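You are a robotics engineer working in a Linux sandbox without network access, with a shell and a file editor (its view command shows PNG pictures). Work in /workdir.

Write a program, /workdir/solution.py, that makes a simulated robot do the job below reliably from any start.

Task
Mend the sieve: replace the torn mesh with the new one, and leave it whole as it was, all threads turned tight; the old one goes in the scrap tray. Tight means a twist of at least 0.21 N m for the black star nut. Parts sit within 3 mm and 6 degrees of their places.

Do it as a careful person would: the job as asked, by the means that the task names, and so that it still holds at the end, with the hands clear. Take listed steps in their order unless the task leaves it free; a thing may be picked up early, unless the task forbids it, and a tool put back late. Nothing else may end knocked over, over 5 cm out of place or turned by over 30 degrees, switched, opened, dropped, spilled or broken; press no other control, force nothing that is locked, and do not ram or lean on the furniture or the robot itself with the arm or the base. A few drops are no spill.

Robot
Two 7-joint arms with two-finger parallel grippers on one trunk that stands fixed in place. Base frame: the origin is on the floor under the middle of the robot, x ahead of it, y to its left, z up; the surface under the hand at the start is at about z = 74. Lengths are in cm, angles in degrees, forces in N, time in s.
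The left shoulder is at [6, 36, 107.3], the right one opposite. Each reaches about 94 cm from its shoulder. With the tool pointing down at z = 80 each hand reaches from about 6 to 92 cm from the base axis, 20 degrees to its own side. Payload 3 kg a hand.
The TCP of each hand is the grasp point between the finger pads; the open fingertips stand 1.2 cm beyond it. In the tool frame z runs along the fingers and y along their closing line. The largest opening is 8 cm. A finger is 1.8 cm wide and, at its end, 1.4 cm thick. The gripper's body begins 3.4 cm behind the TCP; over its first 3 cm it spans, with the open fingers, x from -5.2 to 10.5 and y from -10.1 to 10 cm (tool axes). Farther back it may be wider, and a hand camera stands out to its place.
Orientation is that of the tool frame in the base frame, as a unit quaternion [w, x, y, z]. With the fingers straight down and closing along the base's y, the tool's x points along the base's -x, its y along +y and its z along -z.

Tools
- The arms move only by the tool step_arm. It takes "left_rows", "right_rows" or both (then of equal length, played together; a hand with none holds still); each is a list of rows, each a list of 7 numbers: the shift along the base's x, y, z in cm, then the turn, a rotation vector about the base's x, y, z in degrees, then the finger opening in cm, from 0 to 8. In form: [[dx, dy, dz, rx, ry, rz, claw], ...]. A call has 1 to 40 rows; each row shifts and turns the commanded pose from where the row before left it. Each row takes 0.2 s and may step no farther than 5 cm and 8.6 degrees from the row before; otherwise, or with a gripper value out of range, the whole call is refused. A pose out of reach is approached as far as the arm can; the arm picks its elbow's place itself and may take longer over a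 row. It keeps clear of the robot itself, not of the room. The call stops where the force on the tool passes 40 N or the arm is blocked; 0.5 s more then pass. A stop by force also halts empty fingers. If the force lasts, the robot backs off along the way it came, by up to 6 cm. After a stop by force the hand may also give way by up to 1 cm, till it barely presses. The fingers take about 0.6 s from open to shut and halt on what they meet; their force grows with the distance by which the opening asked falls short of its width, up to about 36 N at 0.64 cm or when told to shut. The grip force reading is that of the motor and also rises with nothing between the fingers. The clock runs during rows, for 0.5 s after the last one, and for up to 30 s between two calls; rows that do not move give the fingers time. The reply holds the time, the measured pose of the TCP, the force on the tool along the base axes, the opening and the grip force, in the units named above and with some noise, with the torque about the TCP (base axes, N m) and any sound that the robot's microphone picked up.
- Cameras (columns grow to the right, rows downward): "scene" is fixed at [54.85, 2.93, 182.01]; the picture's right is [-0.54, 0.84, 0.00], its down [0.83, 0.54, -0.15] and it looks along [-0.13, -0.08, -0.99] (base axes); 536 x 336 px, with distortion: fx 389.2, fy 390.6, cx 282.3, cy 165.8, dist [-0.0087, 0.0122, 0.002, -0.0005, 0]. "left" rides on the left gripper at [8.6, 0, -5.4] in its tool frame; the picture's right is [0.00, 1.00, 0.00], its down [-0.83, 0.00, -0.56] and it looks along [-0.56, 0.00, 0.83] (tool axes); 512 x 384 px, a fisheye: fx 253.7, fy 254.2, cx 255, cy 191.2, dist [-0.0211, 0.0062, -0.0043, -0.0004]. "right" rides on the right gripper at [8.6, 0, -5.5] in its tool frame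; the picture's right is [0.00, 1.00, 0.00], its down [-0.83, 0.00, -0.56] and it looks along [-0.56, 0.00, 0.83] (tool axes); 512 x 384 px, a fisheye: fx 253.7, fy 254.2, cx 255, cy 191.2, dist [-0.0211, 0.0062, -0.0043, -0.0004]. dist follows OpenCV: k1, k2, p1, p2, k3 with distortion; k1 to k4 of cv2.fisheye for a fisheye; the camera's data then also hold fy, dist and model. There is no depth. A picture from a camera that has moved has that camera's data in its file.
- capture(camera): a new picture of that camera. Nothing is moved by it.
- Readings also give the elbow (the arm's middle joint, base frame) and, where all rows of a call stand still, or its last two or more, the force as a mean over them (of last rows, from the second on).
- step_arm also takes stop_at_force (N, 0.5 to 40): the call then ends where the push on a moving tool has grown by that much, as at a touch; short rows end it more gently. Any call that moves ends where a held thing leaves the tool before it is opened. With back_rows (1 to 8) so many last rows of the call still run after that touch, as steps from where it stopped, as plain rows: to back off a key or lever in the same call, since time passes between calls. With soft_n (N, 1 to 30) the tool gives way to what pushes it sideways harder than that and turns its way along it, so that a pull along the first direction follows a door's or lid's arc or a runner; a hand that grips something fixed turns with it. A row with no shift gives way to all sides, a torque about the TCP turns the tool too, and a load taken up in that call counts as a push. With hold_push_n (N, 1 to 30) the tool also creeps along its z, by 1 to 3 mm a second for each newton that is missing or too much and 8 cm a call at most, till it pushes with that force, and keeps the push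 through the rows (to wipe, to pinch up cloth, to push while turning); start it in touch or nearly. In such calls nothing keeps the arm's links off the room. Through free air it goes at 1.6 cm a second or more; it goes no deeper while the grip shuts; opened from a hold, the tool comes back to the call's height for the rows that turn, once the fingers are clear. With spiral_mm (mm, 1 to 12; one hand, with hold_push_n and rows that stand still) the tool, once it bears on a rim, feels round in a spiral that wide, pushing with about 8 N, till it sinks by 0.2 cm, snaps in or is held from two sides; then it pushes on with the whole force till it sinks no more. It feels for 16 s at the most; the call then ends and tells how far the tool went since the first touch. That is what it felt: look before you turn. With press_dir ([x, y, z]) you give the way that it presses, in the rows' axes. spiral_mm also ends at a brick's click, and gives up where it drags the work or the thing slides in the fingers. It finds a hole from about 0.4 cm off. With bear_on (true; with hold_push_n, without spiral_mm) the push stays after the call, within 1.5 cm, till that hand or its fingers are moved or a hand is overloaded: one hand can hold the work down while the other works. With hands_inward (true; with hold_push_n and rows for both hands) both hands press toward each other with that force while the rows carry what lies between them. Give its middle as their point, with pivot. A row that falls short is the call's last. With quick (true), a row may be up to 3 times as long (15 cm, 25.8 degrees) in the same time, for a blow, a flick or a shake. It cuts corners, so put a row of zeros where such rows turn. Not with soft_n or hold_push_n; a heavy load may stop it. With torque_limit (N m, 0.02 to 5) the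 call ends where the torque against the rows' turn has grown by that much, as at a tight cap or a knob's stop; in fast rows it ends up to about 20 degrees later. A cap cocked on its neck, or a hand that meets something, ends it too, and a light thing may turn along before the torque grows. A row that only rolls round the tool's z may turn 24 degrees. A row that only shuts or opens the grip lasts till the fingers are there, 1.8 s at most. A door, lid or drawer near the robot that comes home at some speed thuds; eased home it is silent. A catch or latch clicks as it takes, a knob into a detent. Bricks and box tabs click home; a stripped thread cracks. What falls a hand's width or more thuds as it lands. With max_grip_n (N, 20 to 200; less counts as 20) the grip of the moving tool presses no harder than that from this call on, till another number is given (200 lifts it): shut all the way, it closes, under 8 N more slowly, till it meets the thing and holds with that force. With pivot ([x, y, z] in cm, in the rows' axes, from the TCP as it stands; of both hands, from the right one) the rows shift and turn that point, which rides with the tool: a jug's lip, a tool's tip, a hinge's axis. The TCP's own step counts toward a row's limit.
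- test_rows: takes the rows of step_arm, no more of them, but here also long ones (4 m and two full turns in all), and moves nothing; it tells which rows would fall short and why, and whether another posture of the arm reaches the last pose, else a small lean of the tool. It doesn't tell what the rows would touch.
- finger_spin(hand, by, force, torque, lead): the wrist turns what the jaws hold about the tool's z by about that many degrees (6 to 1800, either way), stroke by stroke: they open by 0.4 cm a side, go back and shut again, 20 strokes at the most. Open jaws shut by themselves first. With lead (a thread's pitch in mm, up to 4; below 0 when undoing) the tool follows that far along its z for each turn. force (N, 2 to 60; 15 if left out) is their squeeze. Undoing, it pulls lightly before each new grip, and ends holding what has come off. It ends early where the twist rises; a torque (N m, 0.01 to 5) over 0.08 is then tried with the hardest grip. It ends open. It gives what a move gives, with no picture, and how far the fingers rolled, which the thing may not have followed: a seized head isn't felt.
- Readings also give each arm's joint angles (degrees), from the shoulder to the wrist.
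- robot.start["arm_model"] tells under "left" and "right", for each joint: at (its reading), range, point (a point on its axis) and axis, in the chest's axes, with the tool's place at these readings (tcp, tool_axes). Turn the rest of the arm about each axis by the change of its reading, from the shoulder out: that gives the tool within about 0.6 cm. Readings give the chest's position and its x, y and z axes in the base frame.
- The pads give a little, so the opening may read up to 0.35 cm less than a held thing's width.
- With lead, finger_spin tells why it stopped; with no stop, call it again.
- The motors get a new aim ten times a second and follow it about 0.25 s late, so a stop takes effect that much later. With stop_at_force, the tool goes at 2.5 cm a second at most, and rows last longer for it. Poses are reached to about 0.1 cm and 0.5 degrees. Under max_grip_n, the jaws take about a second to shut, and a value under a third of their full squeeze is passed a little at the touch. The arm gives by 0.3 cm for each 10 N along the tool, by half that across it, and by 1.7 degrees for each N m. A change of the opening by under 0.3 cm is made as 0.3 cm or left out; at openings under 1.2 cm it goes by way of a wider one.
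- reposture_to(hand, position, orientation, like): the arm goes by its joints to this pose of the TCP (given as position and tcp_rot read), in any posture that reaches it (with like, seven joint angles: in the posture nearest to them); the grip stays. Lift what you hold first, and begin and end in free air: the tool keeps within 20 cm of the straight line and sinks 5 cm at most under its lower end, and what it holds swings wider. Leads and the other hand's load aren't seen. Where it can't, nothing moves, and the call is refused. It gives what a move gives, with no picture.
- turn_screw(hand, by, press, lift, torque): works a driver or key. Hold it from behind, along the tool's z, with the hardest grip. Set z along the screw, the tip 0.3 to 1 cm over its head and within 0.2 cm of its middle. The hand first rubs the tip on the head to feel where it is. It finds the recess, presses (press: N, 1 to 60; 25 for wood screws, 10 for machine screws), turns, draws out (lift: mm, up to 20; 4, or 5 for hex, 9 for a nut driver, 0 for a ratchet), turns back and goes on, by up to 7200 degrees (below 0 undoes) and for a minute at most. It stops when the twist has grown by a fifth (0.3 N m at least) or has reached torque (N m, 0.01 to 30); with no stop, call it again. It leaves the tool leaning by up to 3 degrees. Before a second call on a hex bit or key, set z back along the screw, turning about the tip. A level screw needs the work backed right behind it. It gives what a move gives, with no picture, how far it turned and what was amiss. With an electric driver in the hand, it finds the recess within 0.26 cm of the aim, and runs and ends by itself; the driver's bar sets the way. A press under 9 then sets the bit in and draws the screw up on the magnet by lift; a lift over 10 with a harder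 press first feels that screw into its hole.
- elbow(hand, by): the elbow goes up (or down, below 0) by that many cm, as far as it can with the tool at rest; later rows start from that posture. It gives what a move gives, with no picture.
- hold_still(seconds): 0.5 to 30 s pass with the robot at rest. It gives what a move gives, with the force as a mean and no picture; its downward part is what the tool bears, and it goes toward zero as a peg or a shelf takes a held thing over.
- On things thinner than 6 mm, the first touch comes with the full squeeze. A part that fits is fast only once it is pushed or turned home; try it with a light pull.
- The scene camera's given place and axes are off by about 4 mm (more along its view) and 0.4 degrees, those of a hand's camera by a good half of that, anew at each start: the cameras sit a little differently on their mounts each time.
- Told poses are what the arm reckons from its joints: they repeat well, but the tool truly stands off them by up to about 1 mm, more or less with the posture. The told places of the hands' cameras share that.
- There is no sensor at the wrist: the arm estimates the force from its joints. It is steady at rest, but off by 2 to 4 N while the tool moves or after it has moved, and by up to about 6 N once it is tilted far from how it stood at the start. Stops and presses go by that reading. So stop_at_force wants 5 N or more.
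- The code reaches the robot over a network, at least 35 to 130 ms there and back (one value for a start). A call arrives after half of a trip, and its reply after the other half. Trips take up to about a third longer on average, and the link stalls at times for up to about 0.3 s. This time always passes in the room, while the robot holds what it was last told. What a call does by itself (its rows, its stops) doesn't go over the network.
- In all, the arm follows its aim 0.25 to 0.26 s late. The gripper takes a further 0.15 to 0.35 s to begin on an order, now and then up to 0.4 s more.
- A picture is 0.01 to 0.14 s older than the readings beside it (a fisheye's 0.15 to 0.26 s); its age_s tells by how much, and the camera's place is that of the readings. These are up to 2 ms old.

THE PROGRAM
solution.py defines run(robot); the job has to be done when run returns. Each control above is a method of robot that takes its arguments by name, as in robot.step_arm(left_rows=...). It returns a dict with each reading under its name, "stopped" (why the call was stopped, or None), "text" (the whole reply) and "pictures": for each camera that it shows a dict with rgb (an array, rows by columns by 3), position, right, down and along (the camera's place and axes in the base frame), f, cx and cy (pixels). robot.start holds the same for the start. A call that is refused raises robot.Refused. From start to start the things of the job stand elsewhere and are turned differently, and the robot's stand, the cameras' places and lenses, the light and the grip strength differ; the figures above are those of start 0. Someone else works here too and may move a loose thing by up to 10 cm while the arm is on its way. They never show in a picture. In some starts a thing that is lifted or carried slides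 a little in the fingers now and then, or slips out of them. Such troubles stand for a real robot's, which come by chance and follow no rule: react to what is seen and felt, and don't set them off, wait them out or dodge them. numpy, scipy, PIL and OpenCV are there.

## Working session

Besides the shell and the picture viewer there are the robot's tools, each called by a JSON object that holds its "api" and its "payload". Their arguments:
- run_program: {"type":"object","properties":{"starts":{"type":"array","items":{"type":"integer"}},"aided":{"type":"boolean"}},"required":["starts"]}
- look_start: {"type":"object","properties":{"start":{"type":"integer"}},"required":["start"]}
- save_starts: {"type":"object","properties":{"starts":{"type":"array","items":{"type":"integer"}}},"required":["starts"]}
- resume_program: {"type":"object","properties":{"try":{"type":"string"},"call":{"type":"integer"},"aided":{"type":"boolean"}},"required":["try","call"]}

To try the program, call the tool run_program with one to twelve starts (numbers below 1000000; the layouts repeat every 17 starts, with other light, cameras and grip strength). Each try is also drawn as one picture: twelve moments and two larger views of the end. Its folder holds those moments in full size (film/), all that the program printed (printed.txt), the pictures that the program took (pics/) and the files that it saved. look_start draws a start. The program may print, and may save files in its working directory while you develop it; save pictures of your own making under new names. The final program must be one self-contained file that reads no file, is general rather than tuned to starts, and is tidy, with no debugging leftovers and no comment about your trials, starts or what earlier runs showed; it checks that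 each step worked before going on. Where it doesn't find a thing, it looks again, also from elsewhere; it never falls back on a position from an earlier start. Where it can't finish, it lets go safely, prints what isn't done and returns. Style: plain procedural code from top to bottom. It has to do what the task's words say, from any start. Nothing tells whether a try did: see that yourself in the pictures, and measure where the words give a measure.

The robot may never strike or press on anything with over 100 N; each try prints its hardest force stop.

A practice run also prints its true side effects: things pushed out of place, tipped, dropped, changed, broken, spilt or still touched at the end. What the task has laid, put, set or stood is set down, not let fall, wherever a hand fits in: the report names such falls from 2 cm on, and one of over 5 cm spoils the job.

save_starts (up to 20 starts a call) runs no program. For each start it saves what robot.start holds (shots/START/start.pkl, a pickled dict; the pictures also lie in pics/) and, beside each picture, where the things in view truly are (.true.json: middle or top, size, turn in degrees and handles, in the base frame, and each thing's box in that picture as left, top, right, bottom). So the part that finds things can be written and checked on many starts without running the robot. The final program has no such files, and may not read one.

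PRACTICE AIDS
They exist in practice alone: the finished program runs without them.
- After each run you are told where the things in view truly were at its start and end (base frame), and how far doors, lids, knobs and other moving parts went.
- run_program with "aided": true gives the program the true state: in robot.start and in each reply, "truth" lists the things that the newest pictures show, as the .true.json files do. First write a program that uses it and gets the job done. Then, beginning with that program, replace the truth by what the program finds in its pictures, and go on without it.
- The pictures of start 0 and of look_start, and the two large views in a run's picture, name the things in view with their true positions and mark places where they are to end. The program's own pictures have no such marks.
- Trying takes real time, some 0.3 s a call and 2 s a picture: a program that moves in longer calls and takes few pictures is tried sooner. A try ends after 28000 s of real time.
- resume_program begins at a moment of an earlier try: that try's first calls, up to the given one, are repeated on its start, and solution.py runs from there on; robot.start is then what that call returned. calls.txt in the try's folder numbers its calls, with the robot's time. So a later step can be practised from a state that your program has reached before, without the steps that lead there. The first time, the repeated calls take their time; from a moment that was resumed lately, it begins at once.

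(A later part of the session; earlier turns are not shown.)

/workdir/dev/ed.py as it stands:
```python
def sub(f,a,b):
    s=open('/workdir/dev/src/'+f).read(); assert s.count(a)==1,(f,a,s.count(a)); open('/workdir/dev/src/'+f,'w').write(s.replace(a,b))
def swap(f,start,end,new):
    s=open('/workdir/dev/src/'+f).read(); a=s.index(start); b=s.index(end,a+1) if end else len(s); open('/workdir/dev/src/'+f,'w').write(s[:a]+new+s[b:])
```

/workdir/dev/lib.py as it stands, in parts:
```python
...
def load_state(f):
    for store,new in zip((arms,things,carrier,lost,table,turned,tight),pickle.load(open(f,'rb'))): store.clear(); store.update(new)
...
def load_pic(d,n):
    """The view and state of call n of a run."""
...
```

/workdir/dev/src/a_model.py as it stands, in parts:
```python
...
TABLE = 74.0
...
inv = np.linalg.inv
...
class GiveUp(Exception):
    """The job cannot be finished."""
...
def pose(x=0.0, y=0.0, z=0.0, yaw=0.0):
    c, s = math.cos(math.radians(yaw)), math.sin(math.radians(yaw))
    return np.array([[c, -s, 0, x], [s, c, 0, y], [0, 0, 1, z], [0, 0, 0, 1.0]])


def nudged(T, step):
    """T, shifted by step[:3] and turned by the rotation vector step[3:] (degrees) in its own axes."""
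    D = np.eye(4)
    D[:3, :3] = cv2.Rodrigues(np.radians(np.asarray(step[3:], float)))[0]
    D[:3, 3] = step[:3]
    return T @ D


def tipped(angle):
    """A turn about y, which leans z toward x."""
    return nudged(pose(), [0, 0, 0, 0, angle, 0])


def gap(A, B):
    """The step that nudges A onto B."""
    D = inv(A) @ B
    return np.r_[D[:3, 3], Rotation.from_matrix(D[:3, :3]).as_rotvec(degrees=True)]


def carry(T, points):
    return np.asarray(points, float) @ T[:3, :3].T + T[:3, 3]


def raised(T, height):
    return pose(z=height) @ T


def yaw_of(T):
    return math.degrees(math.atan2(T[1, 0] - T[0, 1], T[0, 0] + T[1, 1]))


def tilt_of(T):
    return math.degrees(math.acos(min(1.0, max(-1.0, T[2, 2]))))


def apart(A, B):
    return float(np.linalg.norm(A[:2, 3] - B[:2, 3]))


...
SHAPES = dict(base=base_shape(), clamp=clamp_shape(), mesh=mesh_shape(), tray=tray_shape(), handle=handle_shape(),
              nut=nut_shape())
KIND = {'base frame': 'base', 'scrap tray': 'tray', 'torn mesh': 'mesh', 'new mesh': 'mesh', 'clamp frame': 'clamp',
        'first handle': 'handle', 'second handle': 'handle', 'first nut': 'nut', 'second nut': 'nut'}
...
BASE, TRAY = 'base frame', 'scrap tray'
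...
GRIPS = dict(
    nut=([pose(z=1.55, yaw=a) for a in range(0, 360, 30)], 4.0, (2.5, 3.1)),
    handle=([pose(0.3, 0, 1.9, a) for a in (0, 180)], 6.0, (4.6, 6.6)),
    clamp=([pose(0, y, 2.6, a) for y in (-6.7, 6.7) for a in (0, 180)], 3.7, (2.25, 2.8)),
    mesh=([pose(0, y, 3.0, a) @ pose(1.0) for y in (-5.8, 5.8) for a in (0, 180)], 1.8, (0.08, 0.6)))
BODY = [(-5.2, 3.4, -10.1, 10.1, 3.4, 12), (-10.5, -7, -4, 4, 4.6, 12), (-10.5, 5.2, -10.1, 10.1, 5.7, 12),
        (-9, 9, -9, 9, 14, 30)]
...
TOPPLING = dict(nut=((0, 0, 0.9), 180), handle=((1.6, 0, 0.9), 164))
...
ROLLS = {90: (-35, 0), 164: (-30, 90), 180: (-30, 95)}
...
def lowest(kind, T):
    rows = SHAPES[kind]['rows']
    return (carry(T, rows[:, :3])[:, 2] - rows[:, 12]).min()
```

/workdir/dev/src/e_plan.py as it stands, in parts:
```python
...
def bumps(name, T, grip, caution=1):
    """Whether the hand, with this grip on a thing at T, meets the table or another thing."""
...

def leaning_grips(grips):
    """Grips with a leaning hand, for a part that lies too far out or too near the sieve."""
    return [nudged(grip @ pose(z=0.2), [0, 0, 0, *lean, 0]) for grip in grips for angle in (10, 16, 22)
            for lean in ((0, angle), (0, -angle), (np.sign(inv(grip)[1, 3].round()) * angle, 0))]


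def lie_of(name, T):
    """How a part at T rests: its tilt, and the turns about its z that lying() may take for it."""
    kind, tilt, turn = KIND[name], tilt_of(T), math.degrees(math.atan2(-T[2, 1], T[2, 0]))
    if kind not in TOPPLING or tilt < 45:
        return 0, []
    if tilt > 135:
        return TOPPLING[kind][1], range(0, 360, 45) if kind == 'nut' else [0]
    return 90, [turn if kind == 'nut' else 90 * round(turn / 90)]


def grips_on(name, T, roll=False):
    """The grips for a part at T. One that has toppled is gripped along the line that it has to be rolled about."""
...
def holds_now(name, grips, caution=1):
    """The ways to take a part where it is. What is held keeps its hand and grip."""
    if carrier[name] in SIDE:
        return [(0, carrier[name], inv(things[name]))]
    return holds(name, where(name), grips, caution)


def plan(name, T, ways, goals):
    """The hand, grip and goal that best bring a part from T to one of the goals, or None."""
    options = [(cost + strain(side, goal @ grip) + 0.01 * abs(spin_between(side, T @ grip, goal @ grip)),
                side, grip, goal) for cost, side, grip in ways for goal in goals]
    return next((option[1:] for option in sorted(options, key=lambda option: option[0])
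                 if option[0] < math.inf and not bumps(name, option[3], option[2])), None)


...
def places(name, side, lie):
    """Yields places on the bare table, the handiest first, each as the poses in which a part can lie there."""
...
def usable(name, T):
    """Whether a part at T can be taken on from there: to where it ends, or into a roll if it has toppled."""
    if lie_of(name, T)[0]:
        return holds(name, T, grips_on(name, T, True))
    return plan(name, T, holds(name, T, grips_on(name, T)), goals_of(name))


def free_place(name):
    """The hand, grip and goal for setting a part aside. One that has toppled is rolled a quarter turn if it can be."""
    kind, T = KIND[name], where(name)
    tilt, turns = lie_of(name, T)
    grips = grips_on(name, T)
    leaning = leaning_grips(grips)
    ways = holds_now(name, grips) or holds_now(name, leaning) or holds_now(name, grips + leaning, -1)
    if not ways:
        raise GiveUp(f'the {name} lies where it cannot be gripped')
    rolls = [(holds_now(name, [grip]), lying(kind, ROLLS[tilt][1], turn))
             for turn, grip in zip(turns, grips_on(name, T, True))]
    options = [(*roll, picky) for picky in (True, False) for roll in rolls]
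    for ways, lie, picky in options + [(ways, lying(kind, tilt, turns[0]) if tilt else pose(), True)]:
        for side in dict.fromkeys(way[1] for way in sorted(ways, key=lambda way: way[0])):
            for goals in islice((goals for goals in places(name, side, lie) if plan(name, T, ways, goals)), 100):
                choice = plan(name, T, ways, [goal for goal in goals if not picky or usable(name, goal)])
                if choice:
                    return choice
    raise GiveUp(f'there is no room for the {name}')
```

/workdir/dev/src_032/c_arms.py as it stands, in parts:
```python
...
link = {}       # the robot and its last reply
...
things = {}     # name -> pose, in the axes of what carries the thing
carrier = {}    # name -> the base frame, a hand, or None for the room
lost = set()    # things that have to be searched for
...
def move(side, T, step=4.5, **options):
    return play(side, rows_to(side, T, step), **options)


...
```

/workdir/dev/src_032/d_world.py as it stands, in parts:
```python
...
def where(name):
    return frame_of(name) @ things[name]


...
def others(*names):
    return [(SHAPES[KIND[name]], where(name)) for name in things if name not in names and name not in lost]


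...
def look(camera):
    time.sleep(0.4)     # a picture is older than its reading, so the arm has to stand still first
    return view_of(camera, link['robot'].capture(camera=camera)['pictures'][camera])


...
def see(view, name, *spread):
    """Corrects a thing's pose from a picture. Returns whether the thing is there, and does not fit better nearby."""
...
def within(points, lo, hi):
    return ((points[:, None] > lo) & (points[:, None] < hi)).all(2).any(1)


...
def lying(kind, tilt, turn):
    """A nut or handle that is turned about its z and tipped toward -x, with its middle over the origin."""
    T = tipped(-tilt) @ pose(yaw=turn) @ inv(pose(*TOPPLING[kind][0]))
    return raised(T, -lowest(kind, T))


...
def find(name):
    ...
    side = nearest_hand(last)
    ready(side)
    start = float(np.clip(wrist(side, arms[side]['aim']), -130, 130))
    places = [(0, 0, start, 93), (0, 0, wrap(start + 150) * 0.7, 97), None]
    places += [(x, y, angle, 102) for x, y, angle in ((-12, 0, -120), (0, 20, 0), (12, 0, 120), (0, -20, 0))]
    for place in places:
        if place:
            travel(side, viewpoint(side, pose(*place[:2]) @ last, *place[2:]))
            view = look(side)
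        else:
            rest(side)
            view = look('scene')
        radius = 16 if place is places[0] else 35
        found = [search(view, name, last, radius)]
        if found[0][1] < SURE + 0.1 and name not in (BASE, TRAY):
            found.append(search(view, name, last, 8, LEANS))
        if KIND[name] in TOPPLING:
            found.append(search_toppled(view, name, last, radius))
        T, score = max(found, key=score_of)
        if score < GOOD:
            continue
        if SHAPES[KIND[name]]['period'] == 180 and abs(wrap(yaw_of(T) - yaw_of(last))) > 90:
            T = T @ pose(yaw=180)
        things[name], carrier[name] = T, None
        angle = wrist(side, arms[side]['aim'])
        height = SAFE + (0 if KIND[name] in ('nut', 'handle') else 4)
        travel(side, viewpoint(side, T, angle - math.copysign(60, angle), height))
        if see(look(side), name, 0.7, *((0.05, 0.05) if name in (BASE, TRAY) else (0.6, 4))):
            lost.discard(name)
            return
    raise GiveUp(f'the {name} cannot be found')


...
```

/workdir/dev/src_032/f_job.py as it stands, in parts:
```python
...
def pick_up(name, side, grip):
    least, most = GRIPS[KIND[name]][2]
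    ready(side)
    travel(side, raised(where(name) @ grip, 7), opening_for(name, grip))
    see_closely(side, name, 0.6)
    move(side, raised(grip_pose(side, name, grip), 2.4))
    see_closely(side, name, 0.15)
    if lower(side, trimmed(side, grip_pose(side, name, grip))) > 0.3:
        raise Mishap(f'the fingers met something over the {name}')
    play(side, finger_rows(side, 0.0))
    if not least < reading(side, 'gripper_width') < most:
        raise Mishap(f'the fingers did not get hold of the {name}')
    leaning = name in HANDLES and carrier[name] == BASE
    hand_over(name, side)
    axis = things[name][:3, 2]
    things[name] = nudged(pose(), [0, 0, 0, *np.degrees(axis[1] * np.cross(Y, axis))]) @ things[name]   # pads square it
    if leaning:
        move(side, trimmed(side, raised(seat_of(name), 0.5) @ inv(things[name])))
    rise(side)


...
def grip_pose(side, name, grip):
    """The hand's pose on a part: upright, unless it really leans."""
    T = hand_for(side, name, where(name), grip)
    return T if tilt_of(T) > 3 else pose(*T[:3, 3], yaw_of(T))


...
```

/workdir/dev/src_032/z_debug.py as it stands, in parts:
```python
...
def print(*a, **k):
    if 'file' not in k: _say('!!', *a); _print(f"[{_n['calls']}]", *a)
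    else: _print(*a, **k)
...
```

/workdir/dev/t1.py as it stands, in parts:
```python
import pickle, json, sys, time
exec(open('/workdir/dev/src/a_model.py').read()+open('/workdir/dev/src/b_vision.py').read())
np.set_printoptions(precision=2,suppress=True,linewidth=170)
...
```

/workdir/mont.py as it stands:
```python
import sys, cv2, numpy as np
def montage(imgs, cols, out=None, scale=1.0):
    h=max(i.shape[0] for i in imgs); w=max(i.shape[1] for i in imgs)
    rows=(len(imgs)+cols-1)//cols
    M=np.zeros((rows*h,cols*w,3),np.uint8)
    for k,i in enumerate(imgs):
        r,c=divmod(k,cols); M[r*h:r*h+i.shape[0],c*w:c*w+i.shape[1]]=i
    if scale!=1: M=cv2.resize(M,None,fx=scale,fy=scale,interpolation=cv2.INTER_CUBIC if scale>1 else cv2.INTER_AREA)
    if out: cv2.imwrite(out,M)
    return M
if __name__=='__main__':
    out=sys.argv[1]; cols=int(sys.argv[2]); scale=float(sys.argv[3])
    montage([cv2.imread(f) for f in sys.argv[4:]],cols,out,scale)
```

```bash
cd /workdir && cat dev/lg.sh && sh dev/lg.sh 033_start1005 188 212 220; echo; sh dev/lg.sh 033_start1010 280 302 220; echo; sh dev/lg.sh 033_start1009 392 412 220
```

```text
#!/bin/sh
# lg.sh run_start from to
awk -F'[[|]' -v a=$2 -v b=$3 '$2>=a && $2<=b' /workdir/runs/$1/log.txt | sed "s/ truetilt 0 *$//; s/stopped in row \([0-9]*\) ([a-z]* hand): the force on the tool changed.*/TOUCH\1/; s/{'stop_at_force': \([0-9]*\)}/saf\1/; s/  */ /g; s/, / /g; s/ frame//" | cut -c1-${4:-170}
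[188|328s] step l n3 [46.43 9.92 75.95] aim (46.33 10.01 75.76 y177.9 t0.6) F[0.8 1.3 1.2] w4.97 j3 -11.4 saf7 TOUCH3
[189|330s] step l n1 [46.43 9.92 75.95] aim (46.43 9.92 75.95 y178.1 t0.5) F[0.8 1.2 1.3] w5.65 j3 -11.4 
[190|331s] step l n3 [46.4 9.98 82.93] aim (46.43 9.92 82.95 y178.1 t0.5) F[0.6 -1.4 1.0] w5.65 j3 -16.9 
[191|331s] see first handle [0.98] (46.09 9.88 74.02 y-2.3 t0.3) 
[191|331s] STEP take_off second handle
[192|332s] step l n2 [46.39 9.98 88.0] aim (46.43 9.92 88.00 y178.1 t0.5) F[0.2 -0.2 1.3] w5.65 j3 -19.0 
[193|335s] step l n12 [62.66 6.18 88.96] aim (62.60 6.20 89.00 y-92.2 t8.0) F[-1.8 0.6 1.1] w5.98 j3 -34.0 
[194|336s] step l n1 [62.6 6.17 88.92] aim (62.60 6.20 89.00 y-92.2 t8.0) F[0.6 -0.4 1.8] w5.98 j3 -33.9 
[195|336s] see base [0.79] (63.04 16.89 74.01 y87.7 t0.0) 
[195|336s] see second handle [0.9] (62.65 6.82 80.14 y-92.4 t7.2) 
[196|338s] step l n2 [62.65 6.29 84.32] aim (62.63 6.28 84.39 y-92.4 t7.2) F[0.7 -0.7 1.6] w5.98 j3 -30.8 
[197|338s] see base [0.75] (63.06 16.87 74.01 y87.7 t0.0) 
[197|338s] see second handle [0.84] (62.66 6.79 80.14 y-92.5 t6.9) 
[198|340s] step l n5 [62.67 6.3 81.98] aim (62.61 6.30 82.06 y-92.5 t6.8) F[-0.4 1.3 2.0] w5.98 j3 -30.2 saf7 
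[199|342s] step l n1 [62.66 6.3 81.97] aim (62.61 6.30 82.06 y-92.5 t6.8) F[-0.4 1.3 1.9] w4.93 j3 -30.2 
[200|343s] step l n1 [62.62 6.51 82.32] aim (62.61 6.53 82.38 y-92.4 t0.2) F[-0.1 -1.1 0.5] w4.93 j3 -26.1 
[201|344s] step l n3 [62.62 6.53 86.28] aim (62.61 6.53 86.38 y-92.4 t0.2) F[0.0 -0.2 1.7] w3.92 j3 -27.7 stopped in row 3 (left hand): the held thing left the tool; the commanded pose is now the measured one
[201|344s] !! Trying again: the second handle slipped out of the fingers
[202|346s] step l n1 [62.61 6.53 86.32] aim (62.62 6.53 86.28 y-92.4 t0.3) F[-0.2 0.2 2.6] w4.68 j3 -27.7 
[203|346s] step l n1 [62.6 6.54 87.9] aim (62.62 6.53 88.00 y-92.4 t0.3) F[-1.7 -1.2 1.3] w4.68 j3 -28.3 
[204|347s] step l n2 [62.66 9.31 92.93] aim (62.71 9.29 93.00 y-92.2 t0.0) F[-0.4 -0.9 1.2] w4.68 j3 -30.6 
[205|348s] step l n1 [62.69 9.3 92.95] aim (62.71 9.29 93.00 y-92.2 t0.0) F[-1.0 -0.3 1.6] w4.68 j3 -30.6 
[206|348s] search left second handle [0.51 0.53 0.51 0.37 0.47 0.59 0.38 0.55 0.56 0.57] 0.59 (64.67 -2.34 73.42 y176.2 t4.1)
[206|348s] search left second handle [0.6 0.55 0.58 0.57 0.62 0.56 0.33 0.6 0.33 0.62 0.47 0.41 0.49 0.48 0.36 0.49 0.46 0.6 0.28 0.41 0.55 0.6 0.5 0.47] 0.62 (62.75 2.64 81.05 y87.3 t16.9)
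[206|348s] toppled left second handle [0.7 0.64 0.63 0.61 0.58 0.56] 0.7 (64.55 -1.68 76.58 y107.7 t150.6)
[207|363s] step l n7 [62.64 -0.15 87.99] aim (62.63 -0.08 88.00 y-39.8 t0.0) F[-0.6 -1.5 2.4] w4.68 j3 -34.5 
[208|364s] step l n1 [62.65 -0.12 88.01] aim (62.63 -0.08 88.00 y-39.8 t0.0) F[-0.9 -1.7 2.6] w4.68 j3 -34.4 
[209|364s] see second handle [0.9] (64.60 -1.27 76.79 y122.1 t144.6) 
[209|364s] !! Stopped as the second handle lies where it cannot be gripped. Not done: take the second handle off; take the clamp off; put the torn mesh in the scrap tray; put the new mesh on; put the clamp frame on; put 
[210|365s] step l n2 [62.55 -0.12 92.93] aim (62.66 -0.14 93.00 y-39.8 t0.2) F[0.7 -0.4 0.0] w4.68 j3 -37.7 
[211|368s] repo l n0 [30.98 32.0 120.02] aim (62.65 -0.14 93.00 y-39.8 t0.2) F[0.7 -0.1 2.3] w4.68 j3 0.2 
[212|369s] step l n1 [31.0 31.98 120.03] aim (31.00 32.00 120.00 y0.0 t0.0) F[0.7 0.0 2.3] w4.68 j3 0.2 
[212|369s] END {'first nut': 2460 'second nut': 2460} [ 0.09 0.15 0.01 -0.06 0.09 0.05]

[280|445s] step l n3 [54.92 13.12 86.98] aim (54.90 13.03 87.10 y-43.3 t0.5) F[-1.0 -0.4 -0.1] w3.28 j3 3.8 
[281|445s] see clamp [0.88] (59.56 17.94 77.52 y136.7 t0.1) 
[281|445s] see base [0.84] (59.61 18.00 74.00 y136.9 t0.0) 
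[281|445s] STEP put_on first handle
[282|447s] step l n2 [54.98 13.09 92.93] aim (54.90 13.03 93.00 y-43.3 t0.5) F[-0.4 -0.7 -0.9] w3.28 j3 4.3 
[283|449s] repo l n0 [31.01 31.99 120.03] aim (54.90 13.03 93.00 y-43.3 t0.5) F[-1.1 -1.2 -1.1] w3.28 j3 0.3 
[284|450s] step l n1 [31.01 32.0 120.0] aim (31.00 32.00 120.00 y0.0 t0.0) F[-1.0 -1.3 -1.3] w3.28 j3 0.3 
[285|453s] repo r n0 [46.05 -15.24 92.96] aim (31.00 -32.00 120.00 y0.0 t0.0) F[1.0 0.8 0.3] w5.64 j3 -0.2 
[286|454s] step r n1 [45.88 -15.39 93.09] aim (45.98 -15.29 93.00 y91.6 t0.3) F[-0.6 0.4 0.5] w5.96 j3 -0.3 
[287|455s] step r n3 [45.91 -15.34 83.06] aim (45.98 -15.29 83.01 y91.6 t0.3) F[1.6 0.4 0.6] w5.96 j3 0.1 
[288|455s] see first handle [0.23] (45.98 -15.00 74.11 y-88.4 t0.3) FAILED
[288|455s] !! Trying again: the first handle is not where it was
[289|457s] step r n2 [45.85 -15.41 87.95] aim (45.85 -15.30 88.00 y91.5 t0.2) F[1.0 0.4 0.5] w5.96 j3 0.5 
[290|458s] step r n2 [45.97 -15.32 92.96] aim (45.85 -15.31 93.00 y91.5 t0.2) F[-0.3 -1.3 -1.7] w5.96 j3 0.7 
[291|460s] repo r n0 [31.01 -31.97 119.98] aim (45.87 -15.31 93.00 y91.5 t0.2) F[-0.2 0.3 -1.1] w5.96 j3 0.3 
[292|461s] step r n1 [31.02 -31.97 119.98] aim (31.00 -32.00 120.00 y0.0 t0.0) F[0.2 0.0 -1.3] w5.96 j3 0.2 
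[293|464s] repo l n0 [44.17 -13.3 92.95] aim (30.99 32.01 120.00 y-0.1 t0.1) F[-1.1 -0.6 0.6] w3.28 j3 1.1 
[294|465s] step l n1 [44.14 -13.31 93.03] aim (44.15 -13.30 93.00 y-43.0 t0.0) F[-0.8 -1.2 -0.1] w3.28 j3 1.3 
[295|465s] step l n1 [44.13 -13.3 93.02] aim (44.15 -13.30 93.00 y-43.0 t0.0) F[-0.5 -1.4 0.4] w3.28 j3 1.3 
[296|465s] search left first handle [0.9 0.82 0.35 0.55 0.45 0.4 0.4 0.36 0.35 0.43] 0.9 (48.89 -16.11 73.86 y-88.2 t0.5)
[296|465s] toppled left first handle [0.83 0.62 0.61 0.6 0.53 0.52] 0.61 (48.50 -16.59 75.83 y18.7 t104.1)
[297|475s] step l n8 [49.35 -13.67 88.09] aim (49.38 -13.66 88.00 y-101.2 t0.0) F[-1.2 -0.4 0.7] w3.28 j3 10.4 
[298|476s] step l n1 [49.31 -13.66 88.09] aim (49.38 -13.66 88.00 y-101.2 t0.0) F[-0.8 -0.9 0.5] w3.28 j3 10.4 
[299|476s] see first handle [0.94] (48.84 -16.14 73.86 y-88.4 t0.7) 
[299|476s] !! Stopped as the first handle lies where it cannot be gripped. Not done: put the first handle on; put the second handle on; put the first nut on; tighten the first nut; put the second nut on; tighten the seco
[300|478s] step l n2 [49.36 -13.7 93.0] aim (49.32 -13.66 93.00 y-101.4 t0.6) F[-1.4 0.0 -0.8] w3.28 j3 11.3 
[301|481s] repo l n0 [31.01 31.97 119.97] aim (49.32 -13.66 93.00 y-101.4 t0.6) F[-1.2 -0.9 0.3] w3.28 j3 0.3 
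[302|482s] step l n1 [31.02 32.05 120.0] aim (31.00 32.00 120.00 y0.0 t0.0) F[-1.8 -2.0 0.0] w3.28 j3 0.5 
[302|482s] END {'first nut': 2460 'second nut': 2460 'new mesh': 0 'clamp': 0 'first handle': 0} [ 0.18 0.01 0.16 -0.11 0.16 0.07]

[392|593s] step l n17 [51.73 25.4 84.88] aim (51.71 25.32 84.95 y81.9 t0.0) F[0.1 -1.0 2.8] w4.03 j3 15.4 
[393|593s] see base [0.79] (56.41 16.43 74.02 y118.3 t0.0) 
[393|593s] see first nut [0.76] (51.64 25.39 81.61 y83.5 t0.0) 
[394|595s] step l n4 [51.61 25.45 83.12] aim (51.63 25.38 83.22 y81.9 t0.0) F[1.2 -2.2 3.7] w4.03 j3 14.4 saf7 
[395|596s] step l n1 [51.63 25.45 83.13] aim (51.63 25.38 83.22 y81.9 t0.0) F[1.4 -2.5 4.0] w2.91 j3 14.4 
[396|600s] step l n12 [51.59 25.36 83.06] aim (51.68 25.31 83.12 y161.9 t0.0) F[0.9 -1.0 5.5] w2.91 j3 61.2 
[397|604s] step l n17 [51.57 25.33 84.77] aim (51.68 25.31 84.87 y81.8 t0.0) F[-2.3 -1.0 2.4] w4.0 j3 17.9 
[398|604s] see base [0.77] (56.37 16.39 74.02 y118.3 t0.0) 
[398|604s] see first nut [0.74] (51.60 25.34 81.54 y165.3 t0.0) 
[399|606s] step l n4 [51.55 25.34 83.06] aim (51.66 25.35 83.14 y81.8 t0.0) F[-0.1 -1.2 3.0] w4.0 j3 19.0 saf7 
[400|607s] step l n1 [51.55 25.35 83.08] aim (51.65 25.35 83.14 y81.8 t0.0) F[0.3 -1.3 3.5] w2.88 j3 19.0 
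[401|610s] step l n12 [51.71 25.37 83.01] aim (51.73 25.31 83.05 y161.8 t0.0) F[-1.5 -1.4 1.0] w2.88 j3 59.8 stopped in row 12 (left hand): the force on the tool passed its limit at 40 N (the readings are from after the
[401|610s] !! Trying again: stopped in row 12 (left hand): the force on the tool passed its limit at 40 N (the readings are from after the stop); the commanded pose is now the measured one
[402|612s] step l n1 [51.7 25.37 83.01] aim (51.71 25.37 83.01 y-160.9 t0.3) F[-0.9 -0.9 0.7] w3.69 j3 59.8 
[403|613s] step l n2 [51.71 25.4 87.93] aim (51.71 25.37 88.00 y-160.9 t0.3) F[1.0 0.8 1.9] w3.69 j3 72.8 
[404|616s] step l n16 [51.66 25.39 84.73] aim (51.71 25.37 84.80 y81.9 t0.0) F[-0.3 -2.5 2.8] w3.97 j3 23.2 
[405|616s] see base [0.78] (56.39 16.43 74.02 y117.9 t0.0) 
[405|616s] see first nut [0.67] (51.66 25.38 81.46 y-79.0 t0.0) 
[406|618s] step l n4 [51.65 25.41 83.03] aim (51.71 25.46 83.05 y81.9 t0.0) F[0.3 -1.9 2.9] w3.97 j3 21.5 saf7 
[407|620s] step l n1 [51.67 25.43 83.03] aim (51.71 25.46 83.05 y81.9 t0.0) F[0.5 -2.2 3.1] w2.7 j3 21.5 
[408|622s] step l n10 [51.67 25.4 83.0] aim (51.67 25.43 83.02 y-3.9 t0.0) F[-0.4 -1.6 4.2] w2.7 j3 36.3 
[409|625s] step l n9 [51.62 25.44 84.83] aim (51.67 25.43 84.78 y82.0 t0.0) F[0.7 -1.7 1.3] w4.0 j3 25.3 
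[410|625s] see base [0.79] (56.34 16.44 73.99 y118.1 t0.0) 
[410|625s] see first nut [0.7] (51.57 25.38 81.41 y-163.6 t0.0) 
[411|627s] step l n4 [51.65 25.35 83.01] aim (51.58 25.37 82.98 y81.9 t0.0) F[0.9 -0.6 3.0] w4.0 j3 23.3 saf7 
[412|628s] step l n1 [51.63 25.35 83.01] aim (51.58 25.37 82.98 y81.9 t0.0) F[0.9 -0.6 3.0] w2.7 j3 23.4 
```

View /workdir/runs/033_start1005/film.png

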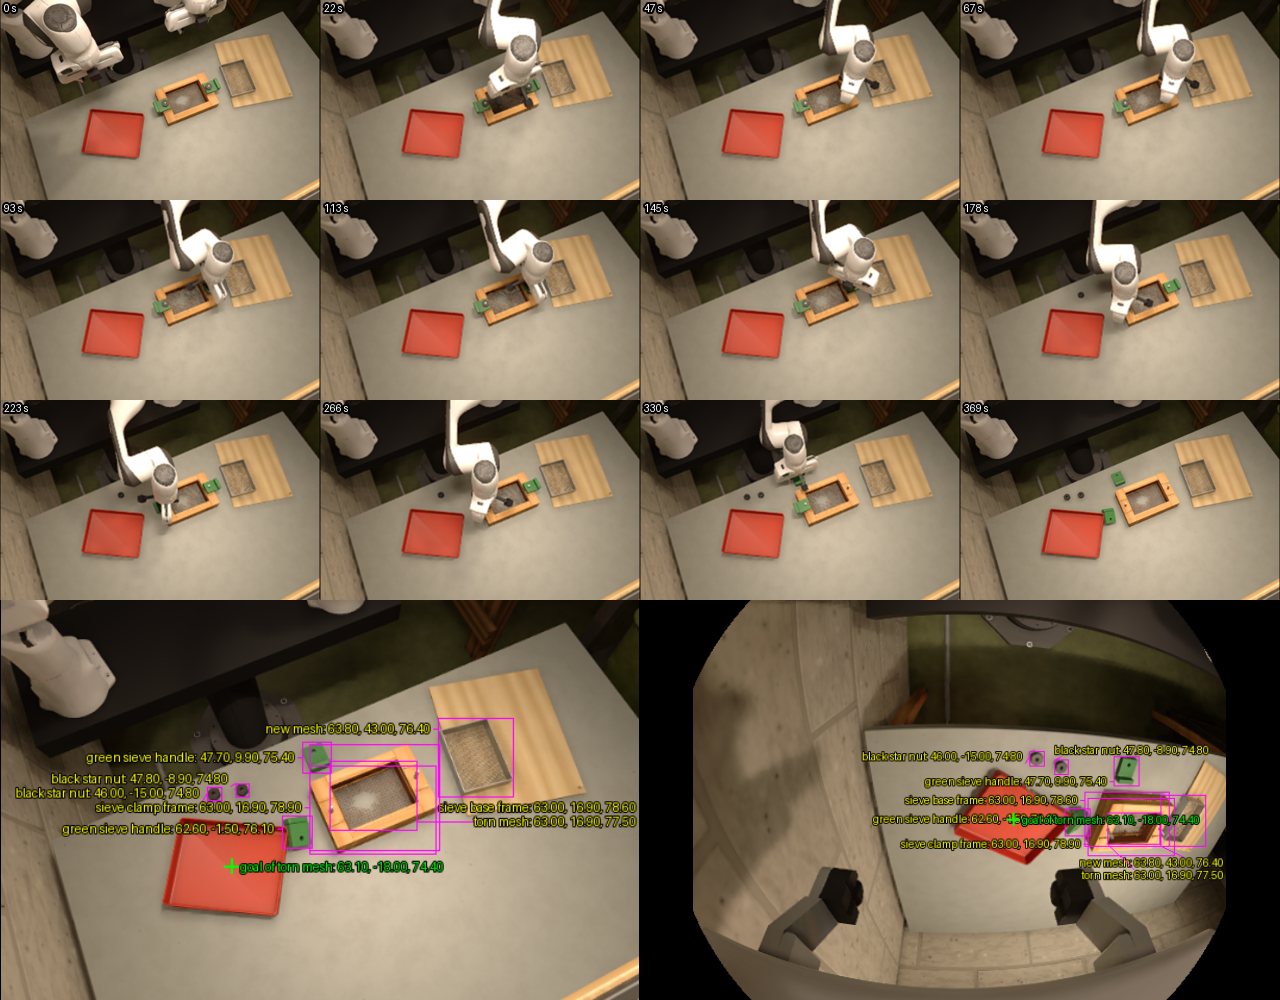

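View /workdir/runs/033_start1010/film.png

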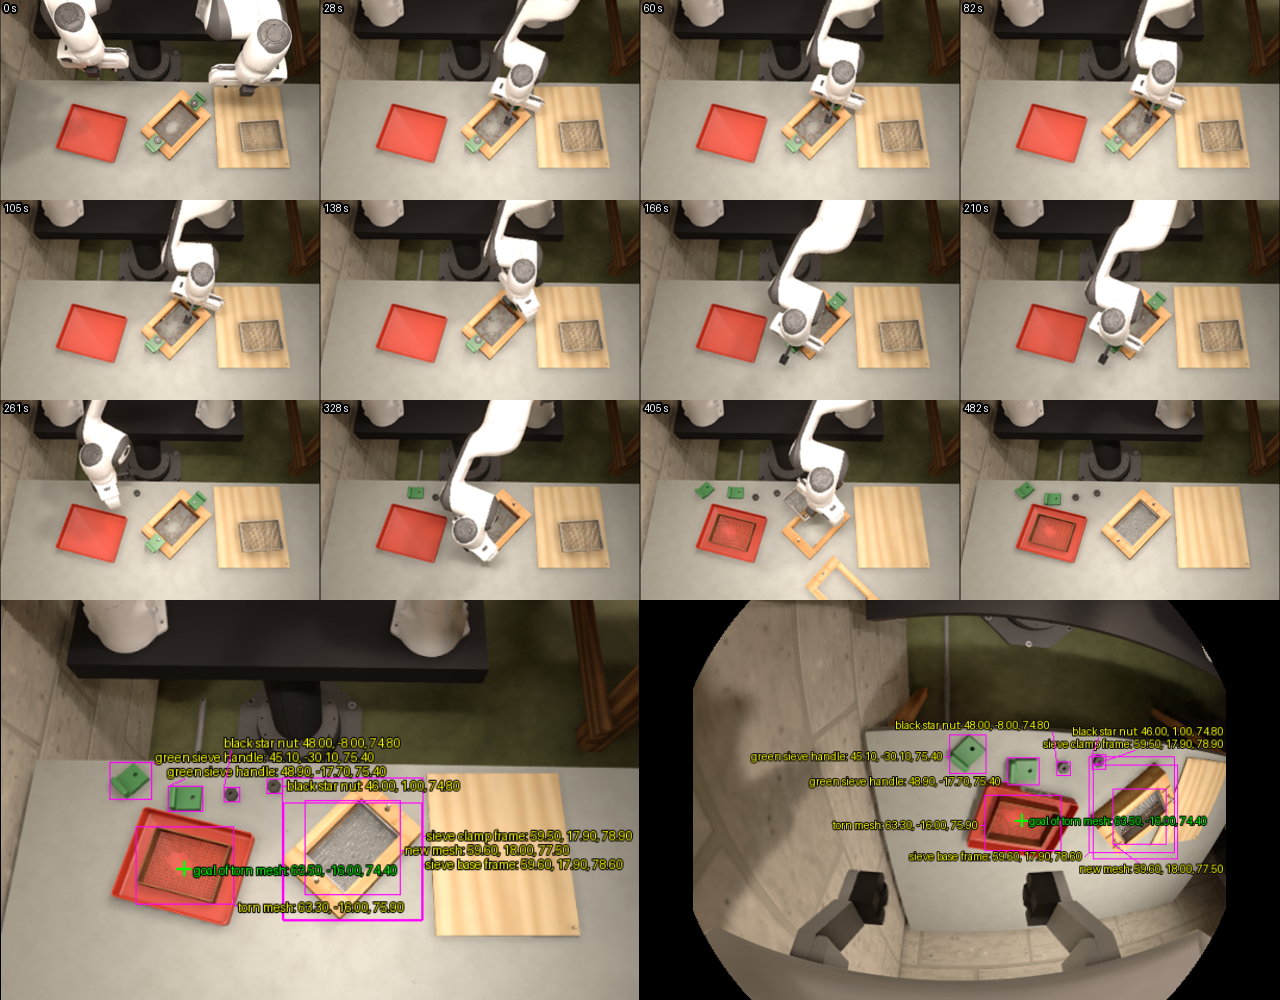

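```bash
cd /workdir && cat dev/lib.py dev/show.py dev/zoom.py dev/t15.py dev/res.sh dev/x5.py; python dev/show.py 033_start1005:209; ls runs/033_start1005 | tail -5
```

```text
import pickle, json, sys, time, glob, os
sys.path.insert(0,'/workdir')
from mont import montage
exec(''.join(open(f).read() for f in sorted(glob.glob('/workdir/dev/src/[a-y]_*.py'))))
np.set_printoptions(precision=2,suppress=True,linewidth=170)
def draw(rgb,view,items,s=2,crop=None,gain=1.3):
    im=cv2.resize((255*(np.asarray(rgb)[:,:,::-1]/255)**(1/gain)).astype(np.uint8),None,fx=s,fy=s,interpolation=cv2.INTER_CUBIC)
    for k,(sh,T) in enumerate(items):
        P,t=outline(view,sh,T,items[:k]+items[k+1:])
        if not len(P): continue
        uv,n,w,off=profiles(view,T,P,t,1)
        for p,ww in zip(uv,w.max(1)):
            cv2.circle(im,(int((p[0]+.5)*s*8-4),int((p[1]+.5)*s*8-4)),7,(255,255,0) if ww>0.15 else (255,0,255),-1,cv2.LINE_AA,3)
    if crop: im=im[int(crop[1]*s):int(crop[3]*s),int(crop[0]*s):int(crop[2]*s)]
    return im
def load_state(f):
    for store,new in zip((arms,things,carrier,lost,table,turned,tight),pickle.load(open(f,'rb'))): store.clear(); store.update(new)
def pic_files(d): return sorted(f for f in glob.glob(d+'/pics/*.png') if not os.path.basename(f).startswith('000'))
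def load_pic(d,n):
    """The view and state of call n of a run."""
    ss=sorted(glob.glob(d+'/s[0-9]*.pkl')); k=ss.index(f'{d}/s{n:04d}.pkl'); s=pickle.load(open(ss[k],'rb'))
    f=[x for x in glob.glob(f'{d}/pics/*_{s["camera"]}.png') if int(os.path.basename(x).split('_')[0])==PICNO(d,n)][0]
    p=json.load(open(f[:-4]+'.json')); p['rgb']=cv2.imread(f)[:,:,::-1].copy()
    for store,new in ((arms,s['arms']),(things,s['things']),(carrier,s['carrier']),(lost,s['lost'])): store.clear(); store.update(new)
    v=make_view(p,arms[s['camera']]['cast'] if s['camera'] in SIDE else None); v['T']=s['T']; v['rgb']=p['rgb']; v['truth']=s['truth']
    if s['camera'] in SIDE: v.update(side=s['camera'],blockers=[(gripper_shape(s['width']),arms[s['camera']]['at'])])
    return v
def PICNO(d,n):
    ss=sorted(glob.glob(d+'/s[0-9]*.pkl')); return int(os.path.basename(pic_files(d)[ss.index(f'{d}/s{n:04d}.pkl')]).split('_')[0])
def map_image(k=3):
    im=np.repeat((table['votes']>0).reshape(GRID_ROWS,-1,1),3,2).astype(np.uint8)*110+40; im=cv2.resize(im,None,fx=k,fy=k,interpolation=0)
    for n in things:
        for p in carry(where(n),SHAPES[KIND[n]]['rows'][:,:3]): cv2.circle(im,(int((p[1]+42.5)*k),int((p[0]-24.5)*k)),0,dict(nut=(0,0,0),handle=(0,255,0),tray=(0,0,255),mesh=(255,255,255)).get(KIND[n],(0,200,255)),-1)
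    return im
exec(open('/workdir/dev/lib.py').read())
ims=[]
for a in sys.argv[1:]:
    d,n=a.split(':'); v=load_pic('/workdir/runs/'+d,int(n))
    ims.append(draw(v['rgb'],v,[(SHAPES[KIND[k]],where(k)) for k in things if k not in lost],1.5)); cv2.putText(ims[-1],a,(5,20),0,.6,(0,255,255),2)
montage(ims,2,'/workdir/view/a.png')
exec(open('/workdir/dev/lib.py').read())
ims=[]
for a in sys.argv[1:]:
    d,n,name=a.split(':'); v=load_pic('/workdir/runs/'+d,int(n)); name=name.replace('_',' ')
    T=where(name); part,hid=model_of(name); T,s=locate(v,part,T,spread_of(name,0.25,0.12,0.7),hid)
    u=project(v,carry(T,[[0,0,1]]))[0]; c=np.clip((u[0]-60,u[1]-60),0,(512-120,384-120)); c=(*c,c[0]+120,c[1]+120)
    for items in ([],[(part,T)]):
        ims.append(draw(v['rgb'],v,items,3,c,1.8)[:357,:357].copy()); cv2.putText(ims[-1],f'{d}:{n} {s:.2f}',(5,20),0,.6,(0,255,255),2)
montage(ims,4,'/workdir/view/a.png')
exec(open('/workdir/dev/lib.py').read())
import collections
link['mishaps']=1; rng=np.random.default_rng(1)
for d in sorted(glob.glob('runs/020_start[12568]')+['runs/020_start11','runs/019_start3','runs/019_start9','runs/019_start16']):
    steps=[(int(l[1:l.index('|')]),l.split('STEP ')[1].strip()) for l in open(d+'/log.txt') if 'STEP' in l]
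    res=collections.Counter(); t0=time.time()
    for step,name in (('unscrew second nut','first nut'),('take_off second handle','first handle'),('put_on first handle','first handle'),('put_on second nut','second nut')):
        n=[c for c,s in steps if s==step][0]
        for k in range(5):
            load_state(f'{d}/state{n:04d}.pkl'); kind=KIND[name]
            tilt=rng.choice([90,90,TOPPLING[kind][1]]); turn=0 if tilt>90 else rng.choice([0,90,180,270])
            at=where(name) if 'put_on' in step else where(BASE)@pose(*[(10,5.5,5.9),(3,1,2),(15,5,0),(8,-12,0)][k%4])
            things[name]=pose(*(at[:2,3]+rng.normal(size=2)*.5),at[2,3],rng.uniform(0,360))@lying(kind,tilt,turn); carrier[name]=None
            seq=''
            try:
                while lie_of(name,where(name))[0] and len(seq)<10:
                    s,g,T=free_place(name); seq+=s[0].upper() if abs(tilt_of(T)-tilt_of(where(name)))>30 else s[0]; things[name]=T
            except GiveUp as e: seq+='!'+str(e)[:9]+str(k%4)
            res[kind[0]+':'+seq]+=1
    print(d[5:],dict(res),round(time.time()-t0))
#!/bin/sh
# res.sh RUN_start statefile 'first step' 'last step' 'python lines run after the restore'
cd /workdir; cp dev/x3.py dev/xr.py; cat >> dev/xr.py <<F
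_att = attempt; _on = []
class _Done(BaseException): pass
def attempt(step, *a):
    tag = ' '.join((step.__name__, *a))
    if tag == '$3': _on.append(1)
    if _on:
        r = _att(step, *a)
        if tag == '$4': raise _Done
        return r
def begin(robot):
    _restore(robot, '/workdir/runs/$1/$2')
    $5
_run2 = run
def run(robot):
    try: _run2(robot)
    except _Done: _print('done up to $4')
F
./mk.sh dev/xr.py
_rise = rise; _dropped = set(); _rng = []
def rise(side, more=0.0):
    name = load_of(side)
    if name and KIND[name] in TOPPLING and not more:
        if not _rng: _rng.append(np.random.default_rng(int(1000 * abs(where(BASE)[0, 3])) % 9973))
        back = in_tray('torn mesh')
        if (name, back) not in _dropped:
            _dropped.add((name, back))
            if _rng[0].random() < (0.75 if back else 0.4 * (KIND[name] == 'nut')):
                h = _rng[0].uniform(6, 9); _say('DROP', name, round(h, 1), _p(where(name)))
                move(side, raised(arms[side]['aim'], h), 1.5); up = arms[side]['aim']
                if back:
                    leans = [nudged(up, [0, 0, 0, 52 * math.cos(a), 52 * math.sin(a), 0]) for a in _rng[0].uniform(0, 6.3, 40)]
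                    ok = [T for T in leans if strain(side, T) < math.inf and T[2, 0] < 0.3]
                    if ok: move(side, raised(ok[0], 4)); _say('LEAN', _p(ok[0]))
                play(side, finger_rows(side, min(8, reading(side, 'gripper_width') + 1.5)) * 3)
                move(side, up)
                play(side, finger_rows(side, 0.0))
    return _rise(side, more)
state0081.pkl
state0089.pkl
state0165.pkl
state0173.pkl
state0191.pkl
```

View /workdir/view/a.png

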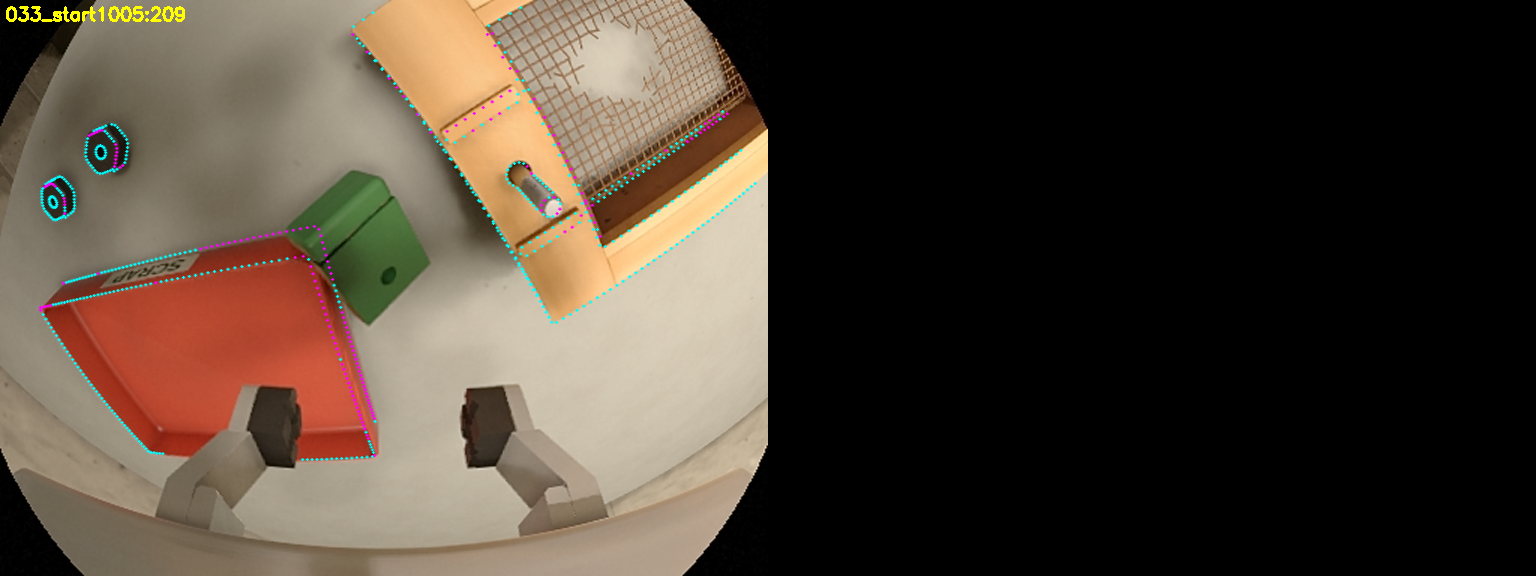

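```bash
cd /workdir && cp -r dev/src dev/src_033 && python - <<'E'
exec(open('dev/ed.py').read())
sub('a_model.py',"BODY = [(-5.2, 3.4,","""# Further lines along which the small parts can be pinched, as poses with y along the line.
PINCHES = dict(nut=[pose(z=1.0, yaw=a) for a in range(0, 360, 30)],
               handle=[pose(x, 0, 0.7, a) for x in (1.6, -0.6, 4.1) for a in (0, 180)]
               + [pose(1.6, y, 0.7, a) for y in (0, -1.6, 1.6) for a in (90, 270)])
BODY = [(-5.2, 3.4,""")
swap('e_plan.py','def leaning_grips','def lie_of','''def spare_grips(name, T):
    """Further grips, mostly with a leaning hand, for a part that lies too far out or too near another thing."""
    kind = KIND[name]
    if kind not in PINCHES:
        return [nudged(grip @ pose(z=0.2), [0, 0, 0, *lean, 0]) for grip in GRIPS[kind][0] for angle in (10, 16, 22)
                for lean in ((0, angle), (0, -angle), (np.sign(inv(grip)[1, 3]) * angle, 0))]
    grips = []
    for line in PINCHES[kind]:
        x, y, z = (T @ line)[2, :3]
        grips += [line @ tipped(math.degrees(math.atan2(x, z)) + lean) @ pose(z=back) for back in (0.7, 1.2)
                  for lean in (0, 12, -12, 22, -22, 32, -32) if abs(y) < 0.7]
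    return [grip for grip in grips if carry(inv(grip), SHAPES[kind]['rows'][:, :3])[:, 2].max() < 3]


''')
swap('e_plan.py','def free_place',None,'''def free_place(name):
    """The hand, grip and goal for setting a part aside.

    One that has toppled is rolled a quarter turn if it can be. Else it is laid flat or, at worst, left as it hangs.
    """
    kind, T = KIND[name], where(name)
    tilt, turns = lie_of(name, T)
    grips, spare = grips_on(name, T), spare_grips(name, T)
    ways = holds_now(name, grips) or holds_now(name, spare) or holds_now(name, grips + spare, -1)
    if not ways:
        raise GiveUp(f'the {name} lies where it cannot be gripped')
    rolls = [(holds_now(name, [grip]), lying(kind, ROLLS[tilt][1], turn))
             for turn, grip in zip(turns, grips_on(name, T, True))]
    options = [(*roll, picky) for picky in (True, False) for roll in rolls]
    options += [(ways, lying(kind, tilt, turns[0]) if tilt else pose(), True),
                (ways, pose(*-T[:2, 3], -lowest(kind, T)) @ T, False)]
    for ways, lie, picky in options:
        ways = [way for way in sorted(ways, key=lambda way: way[0])
                if tilt_of(lie @ way[2]) < 60 and not bumps(name, raised(lie, TABLE), way[2])][:16]
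        for side in dict.fromkeys(way[1] for way in ways):
            for goals in islice((goals for goals in places(name, side, lie) if plan(name, T, ways, goals)), 100):
                choice = plan(name, T, ways, [goal for goal in goals if not picky or usable(name, goal)])
                if choice:
                    return choice
    raise GiveUp(f'there is no room for the {name}')


''')
sub('f_job.py',"move(side, raised(grip_pose(side, name, grip), 2.4))","move(side, grip_pose(side, name, grip) @ pose(z=2.4))")
sub('d_world.py',"""        if see(look(side), name, 0.7, *((0.05, 0.05) if name in (BASE, TRAY) else (0.6, 4))):
            lost.discard(name)
            return
""","""        view = look(side)
        if see(view, name, 0.7, *((0.05, 0.05) if name in (BASE, TRAY) else (0.6, 4))):
            lost.discard(name)
            for neighbour in sorted({BASE, TRAY} - lost):
                if 0 < apart(where(neighbour), where(name)) < 22:
                    see(view, neighbour, 0.7)
            return
""")
E
cat > dev/t16.py <<'E'
exec(open('/workdir/dev/lib.py').read())
link['mishaps']=1
for d,st,n,name,T in (('033_start1005',191,209,'second handle',None),('033_start1010',281,299,'first handle',None)):
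    d='runs/'+d; load_state(f'{d}/state{st:04d}.pkl'); v=load_pic(d,n); see(v,name,0.7,0.6,4); lost.clear()
    b=where(TRAY); print(see(v,TRAY,0.7),gap(b,where(TRAY)),where(TRAY)[:3,3])
    for k in range(4):
        t0=time.time(); s,g,T=free_place(name); H=where(name)@g
        print(s,'part tilt',round(tilt_of(where(name))),'hand',H[:3,3],round(yaw_of(H)),round(tilt_of(H)),'grip',g[:3,3],g[:3,1],'goal',T[:3,3],round(tilt_of(T)),'hand tilt',round(tilt_of(T@g)),round(time.time()-t0,1)); things[name]=T
        if tilt_of(T)<5: break
E
python dev/t16.py
```

```text
True [ 0.26  0.1   0.15  0.1   0.09 -0.34] [ 62.97 -18.11  73.97]
left part tilt 145 hand [63.   -2.63 78.61] -105 13 grip [ 1.6  -2.25 -0.31] [-1.  0.  0.] goal [46.    0.   76.81] 145 hand tilt 13 0.1
left part tilt 145 hand [49.72 -1.91 77.79] -19 32 grip [ 4.29 -0.    0.03] [-0. -1.  0.] goal [50.61 -0.78 75.79] 164 hand tilt 0 0.2
right part tilt 164 hand [48.6   0.2  76.14] -26 30 grip [2.25 0.   0.27] [0. 1. 0.] goal [44.85 -2.7  75.6 ] 90 hand tilt 44 1.0
left part tilt 90 hand [44.  -3.  78.1] 19 0 grip [2.5 0.  0.9] [0. 1. 0.] goal [47.81 -0.39 75.6 ] 90 hand tilt 0 1.2
True [ 0.08 -0.23 -0.04  0.01  0.   -0.2 ] [ 63.63 -15.95  73.97]
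left part tilt 1 hand [ 47.3  -17.77  75.79] 2 0 grip [ 1.6  -1.61  1.9 ] [-1.  0.  0.] goal [ 47. -16.  74.] 0 hand tilt 1 0.1
```

```bash
cd /workdir && cat > dev/t17.py <<'E'
exec(open('/workdir/dev/lib.py').read())
import collections
link['mishaps']=1; rng=np.random.default_rng(2)
def pen(name,T):
    part=SHAPES[KIND[name]]; pts=carry(T,np.r_[part['rows'][:,:3],part['face']])
    for q,P in others(name):
        if apart(P,T)<25:
            if within(carry(inv(P),pts),q['lo'],q['hi']).any() or within(carry(inv(T)@P,q['rows'][:,:3]),part['lo']+.3,part['hi']-.3).any(): return True
    return False
tot=collections.Counter(); bad=[]
for d in sorted(glob.glob('runs/033_start*')):
    steps=[(int(l[1:l.index('|')]),l.split('STEP ')[1].strip()) for l in open(d+'/log.txt') if 'STEP' in l]
    t0=time.time()
    for step,name,sgn in (('take_off first handle','first handle',1),('take_off second handle','second handle',-1),('take_off first nut','first nut',1),('take_off second nut','second nut',-1)):
        n=[c for c,s in steps if s==step][0]
        for k in range(int(sys.argv[1])):
            load_state(f'{d}/state{n:04d}.pkl'); kind=KIND[name]; carrier[name]=None
            mode=['table','table','lean','inside'][k%4]
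            for _ in range(3000):
                tilt=rng.choice([0,90,TOPPLING[kind][1]]); turn=0 if tilt!=90 else rng.choice([0,90,180,270])
                L=lying(kind,tilt,turn)
                if mode=='lean':
                    a=rng.uniform(0,6.3); L=nudged(pose(),[0,0,0,*(rng.uniform(15,45)*np.array([np.cos(a),np.sin(a)])),0])@L; L=raised(L,-lowest(kind,L))
                at=where(BASE)@(pose(sgn*rng.uniform(0,7),rng.normal()*3,2.15) if mode=='inside' else pose(sgn*rng.uniform(9,21),rng.normal()*6,0.0))
                T=pose(*at[:3,3],rng.uniform(0,360))@L
                if pen(name,T): continue
                if mode=='lean' and not any(pen(name,pose(.4*np.cos(a),.4*np.sin(a))@T) for a in range(6)): continue
                break
            things[name]=T
            try:
                s,g,G=free_place(name); r='ok' if not bumps(name,T,g) else 'tight'
            except GiveUp as e: r=str(e)[-12:]; bad.append((d,n,name,T,mode))
            tot[kind,mode,r]+=1
    print(d,round(time.time()-t0),flush=True)
for k in sorted(tot): print(k,tot[k])
pickle.dump(bad,open('dev/bad.pkl','wb'))
E
python dev/t17.py 8
```

```text
runs/033_start1003 8
runs/033_start1004 7
runs/033_start1005 6
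runs/033_start1006 9
runs/033_start1007 6
runs/033_start1008 8
runs/033_start1009 4
runs/033_start1010 7
runs/033_start1011 8
('handle', 'inside', 'ok') 20
('handle', 'inside', 't be gripped') 8
('handle', 'inside', 'tight') 8
('handle', 'lean', 'ok') 29
('handle', 'lean', 't be gripped') 2
('handle', 'lean', 'tight') 5
('handle', 'table', 'ok') 49
('handle', 'table', 't be gripped') 12
('handle', 'table', 'tight') 11
('nut', 'inside', 'ok') 9
('nut', 'inside', 't be gripped') 12
('nut', 'inside', 'tight') 15
('nut', 'lean', 'ok') 5
('nut', 'lean', 't be gripped') 26
('nut', 'lean', 'tight') 5
('nut', 'table', 'ok') 24
('nut', 'table', 't be gripped') 18
('nut', 'table', 'tight') 30
```

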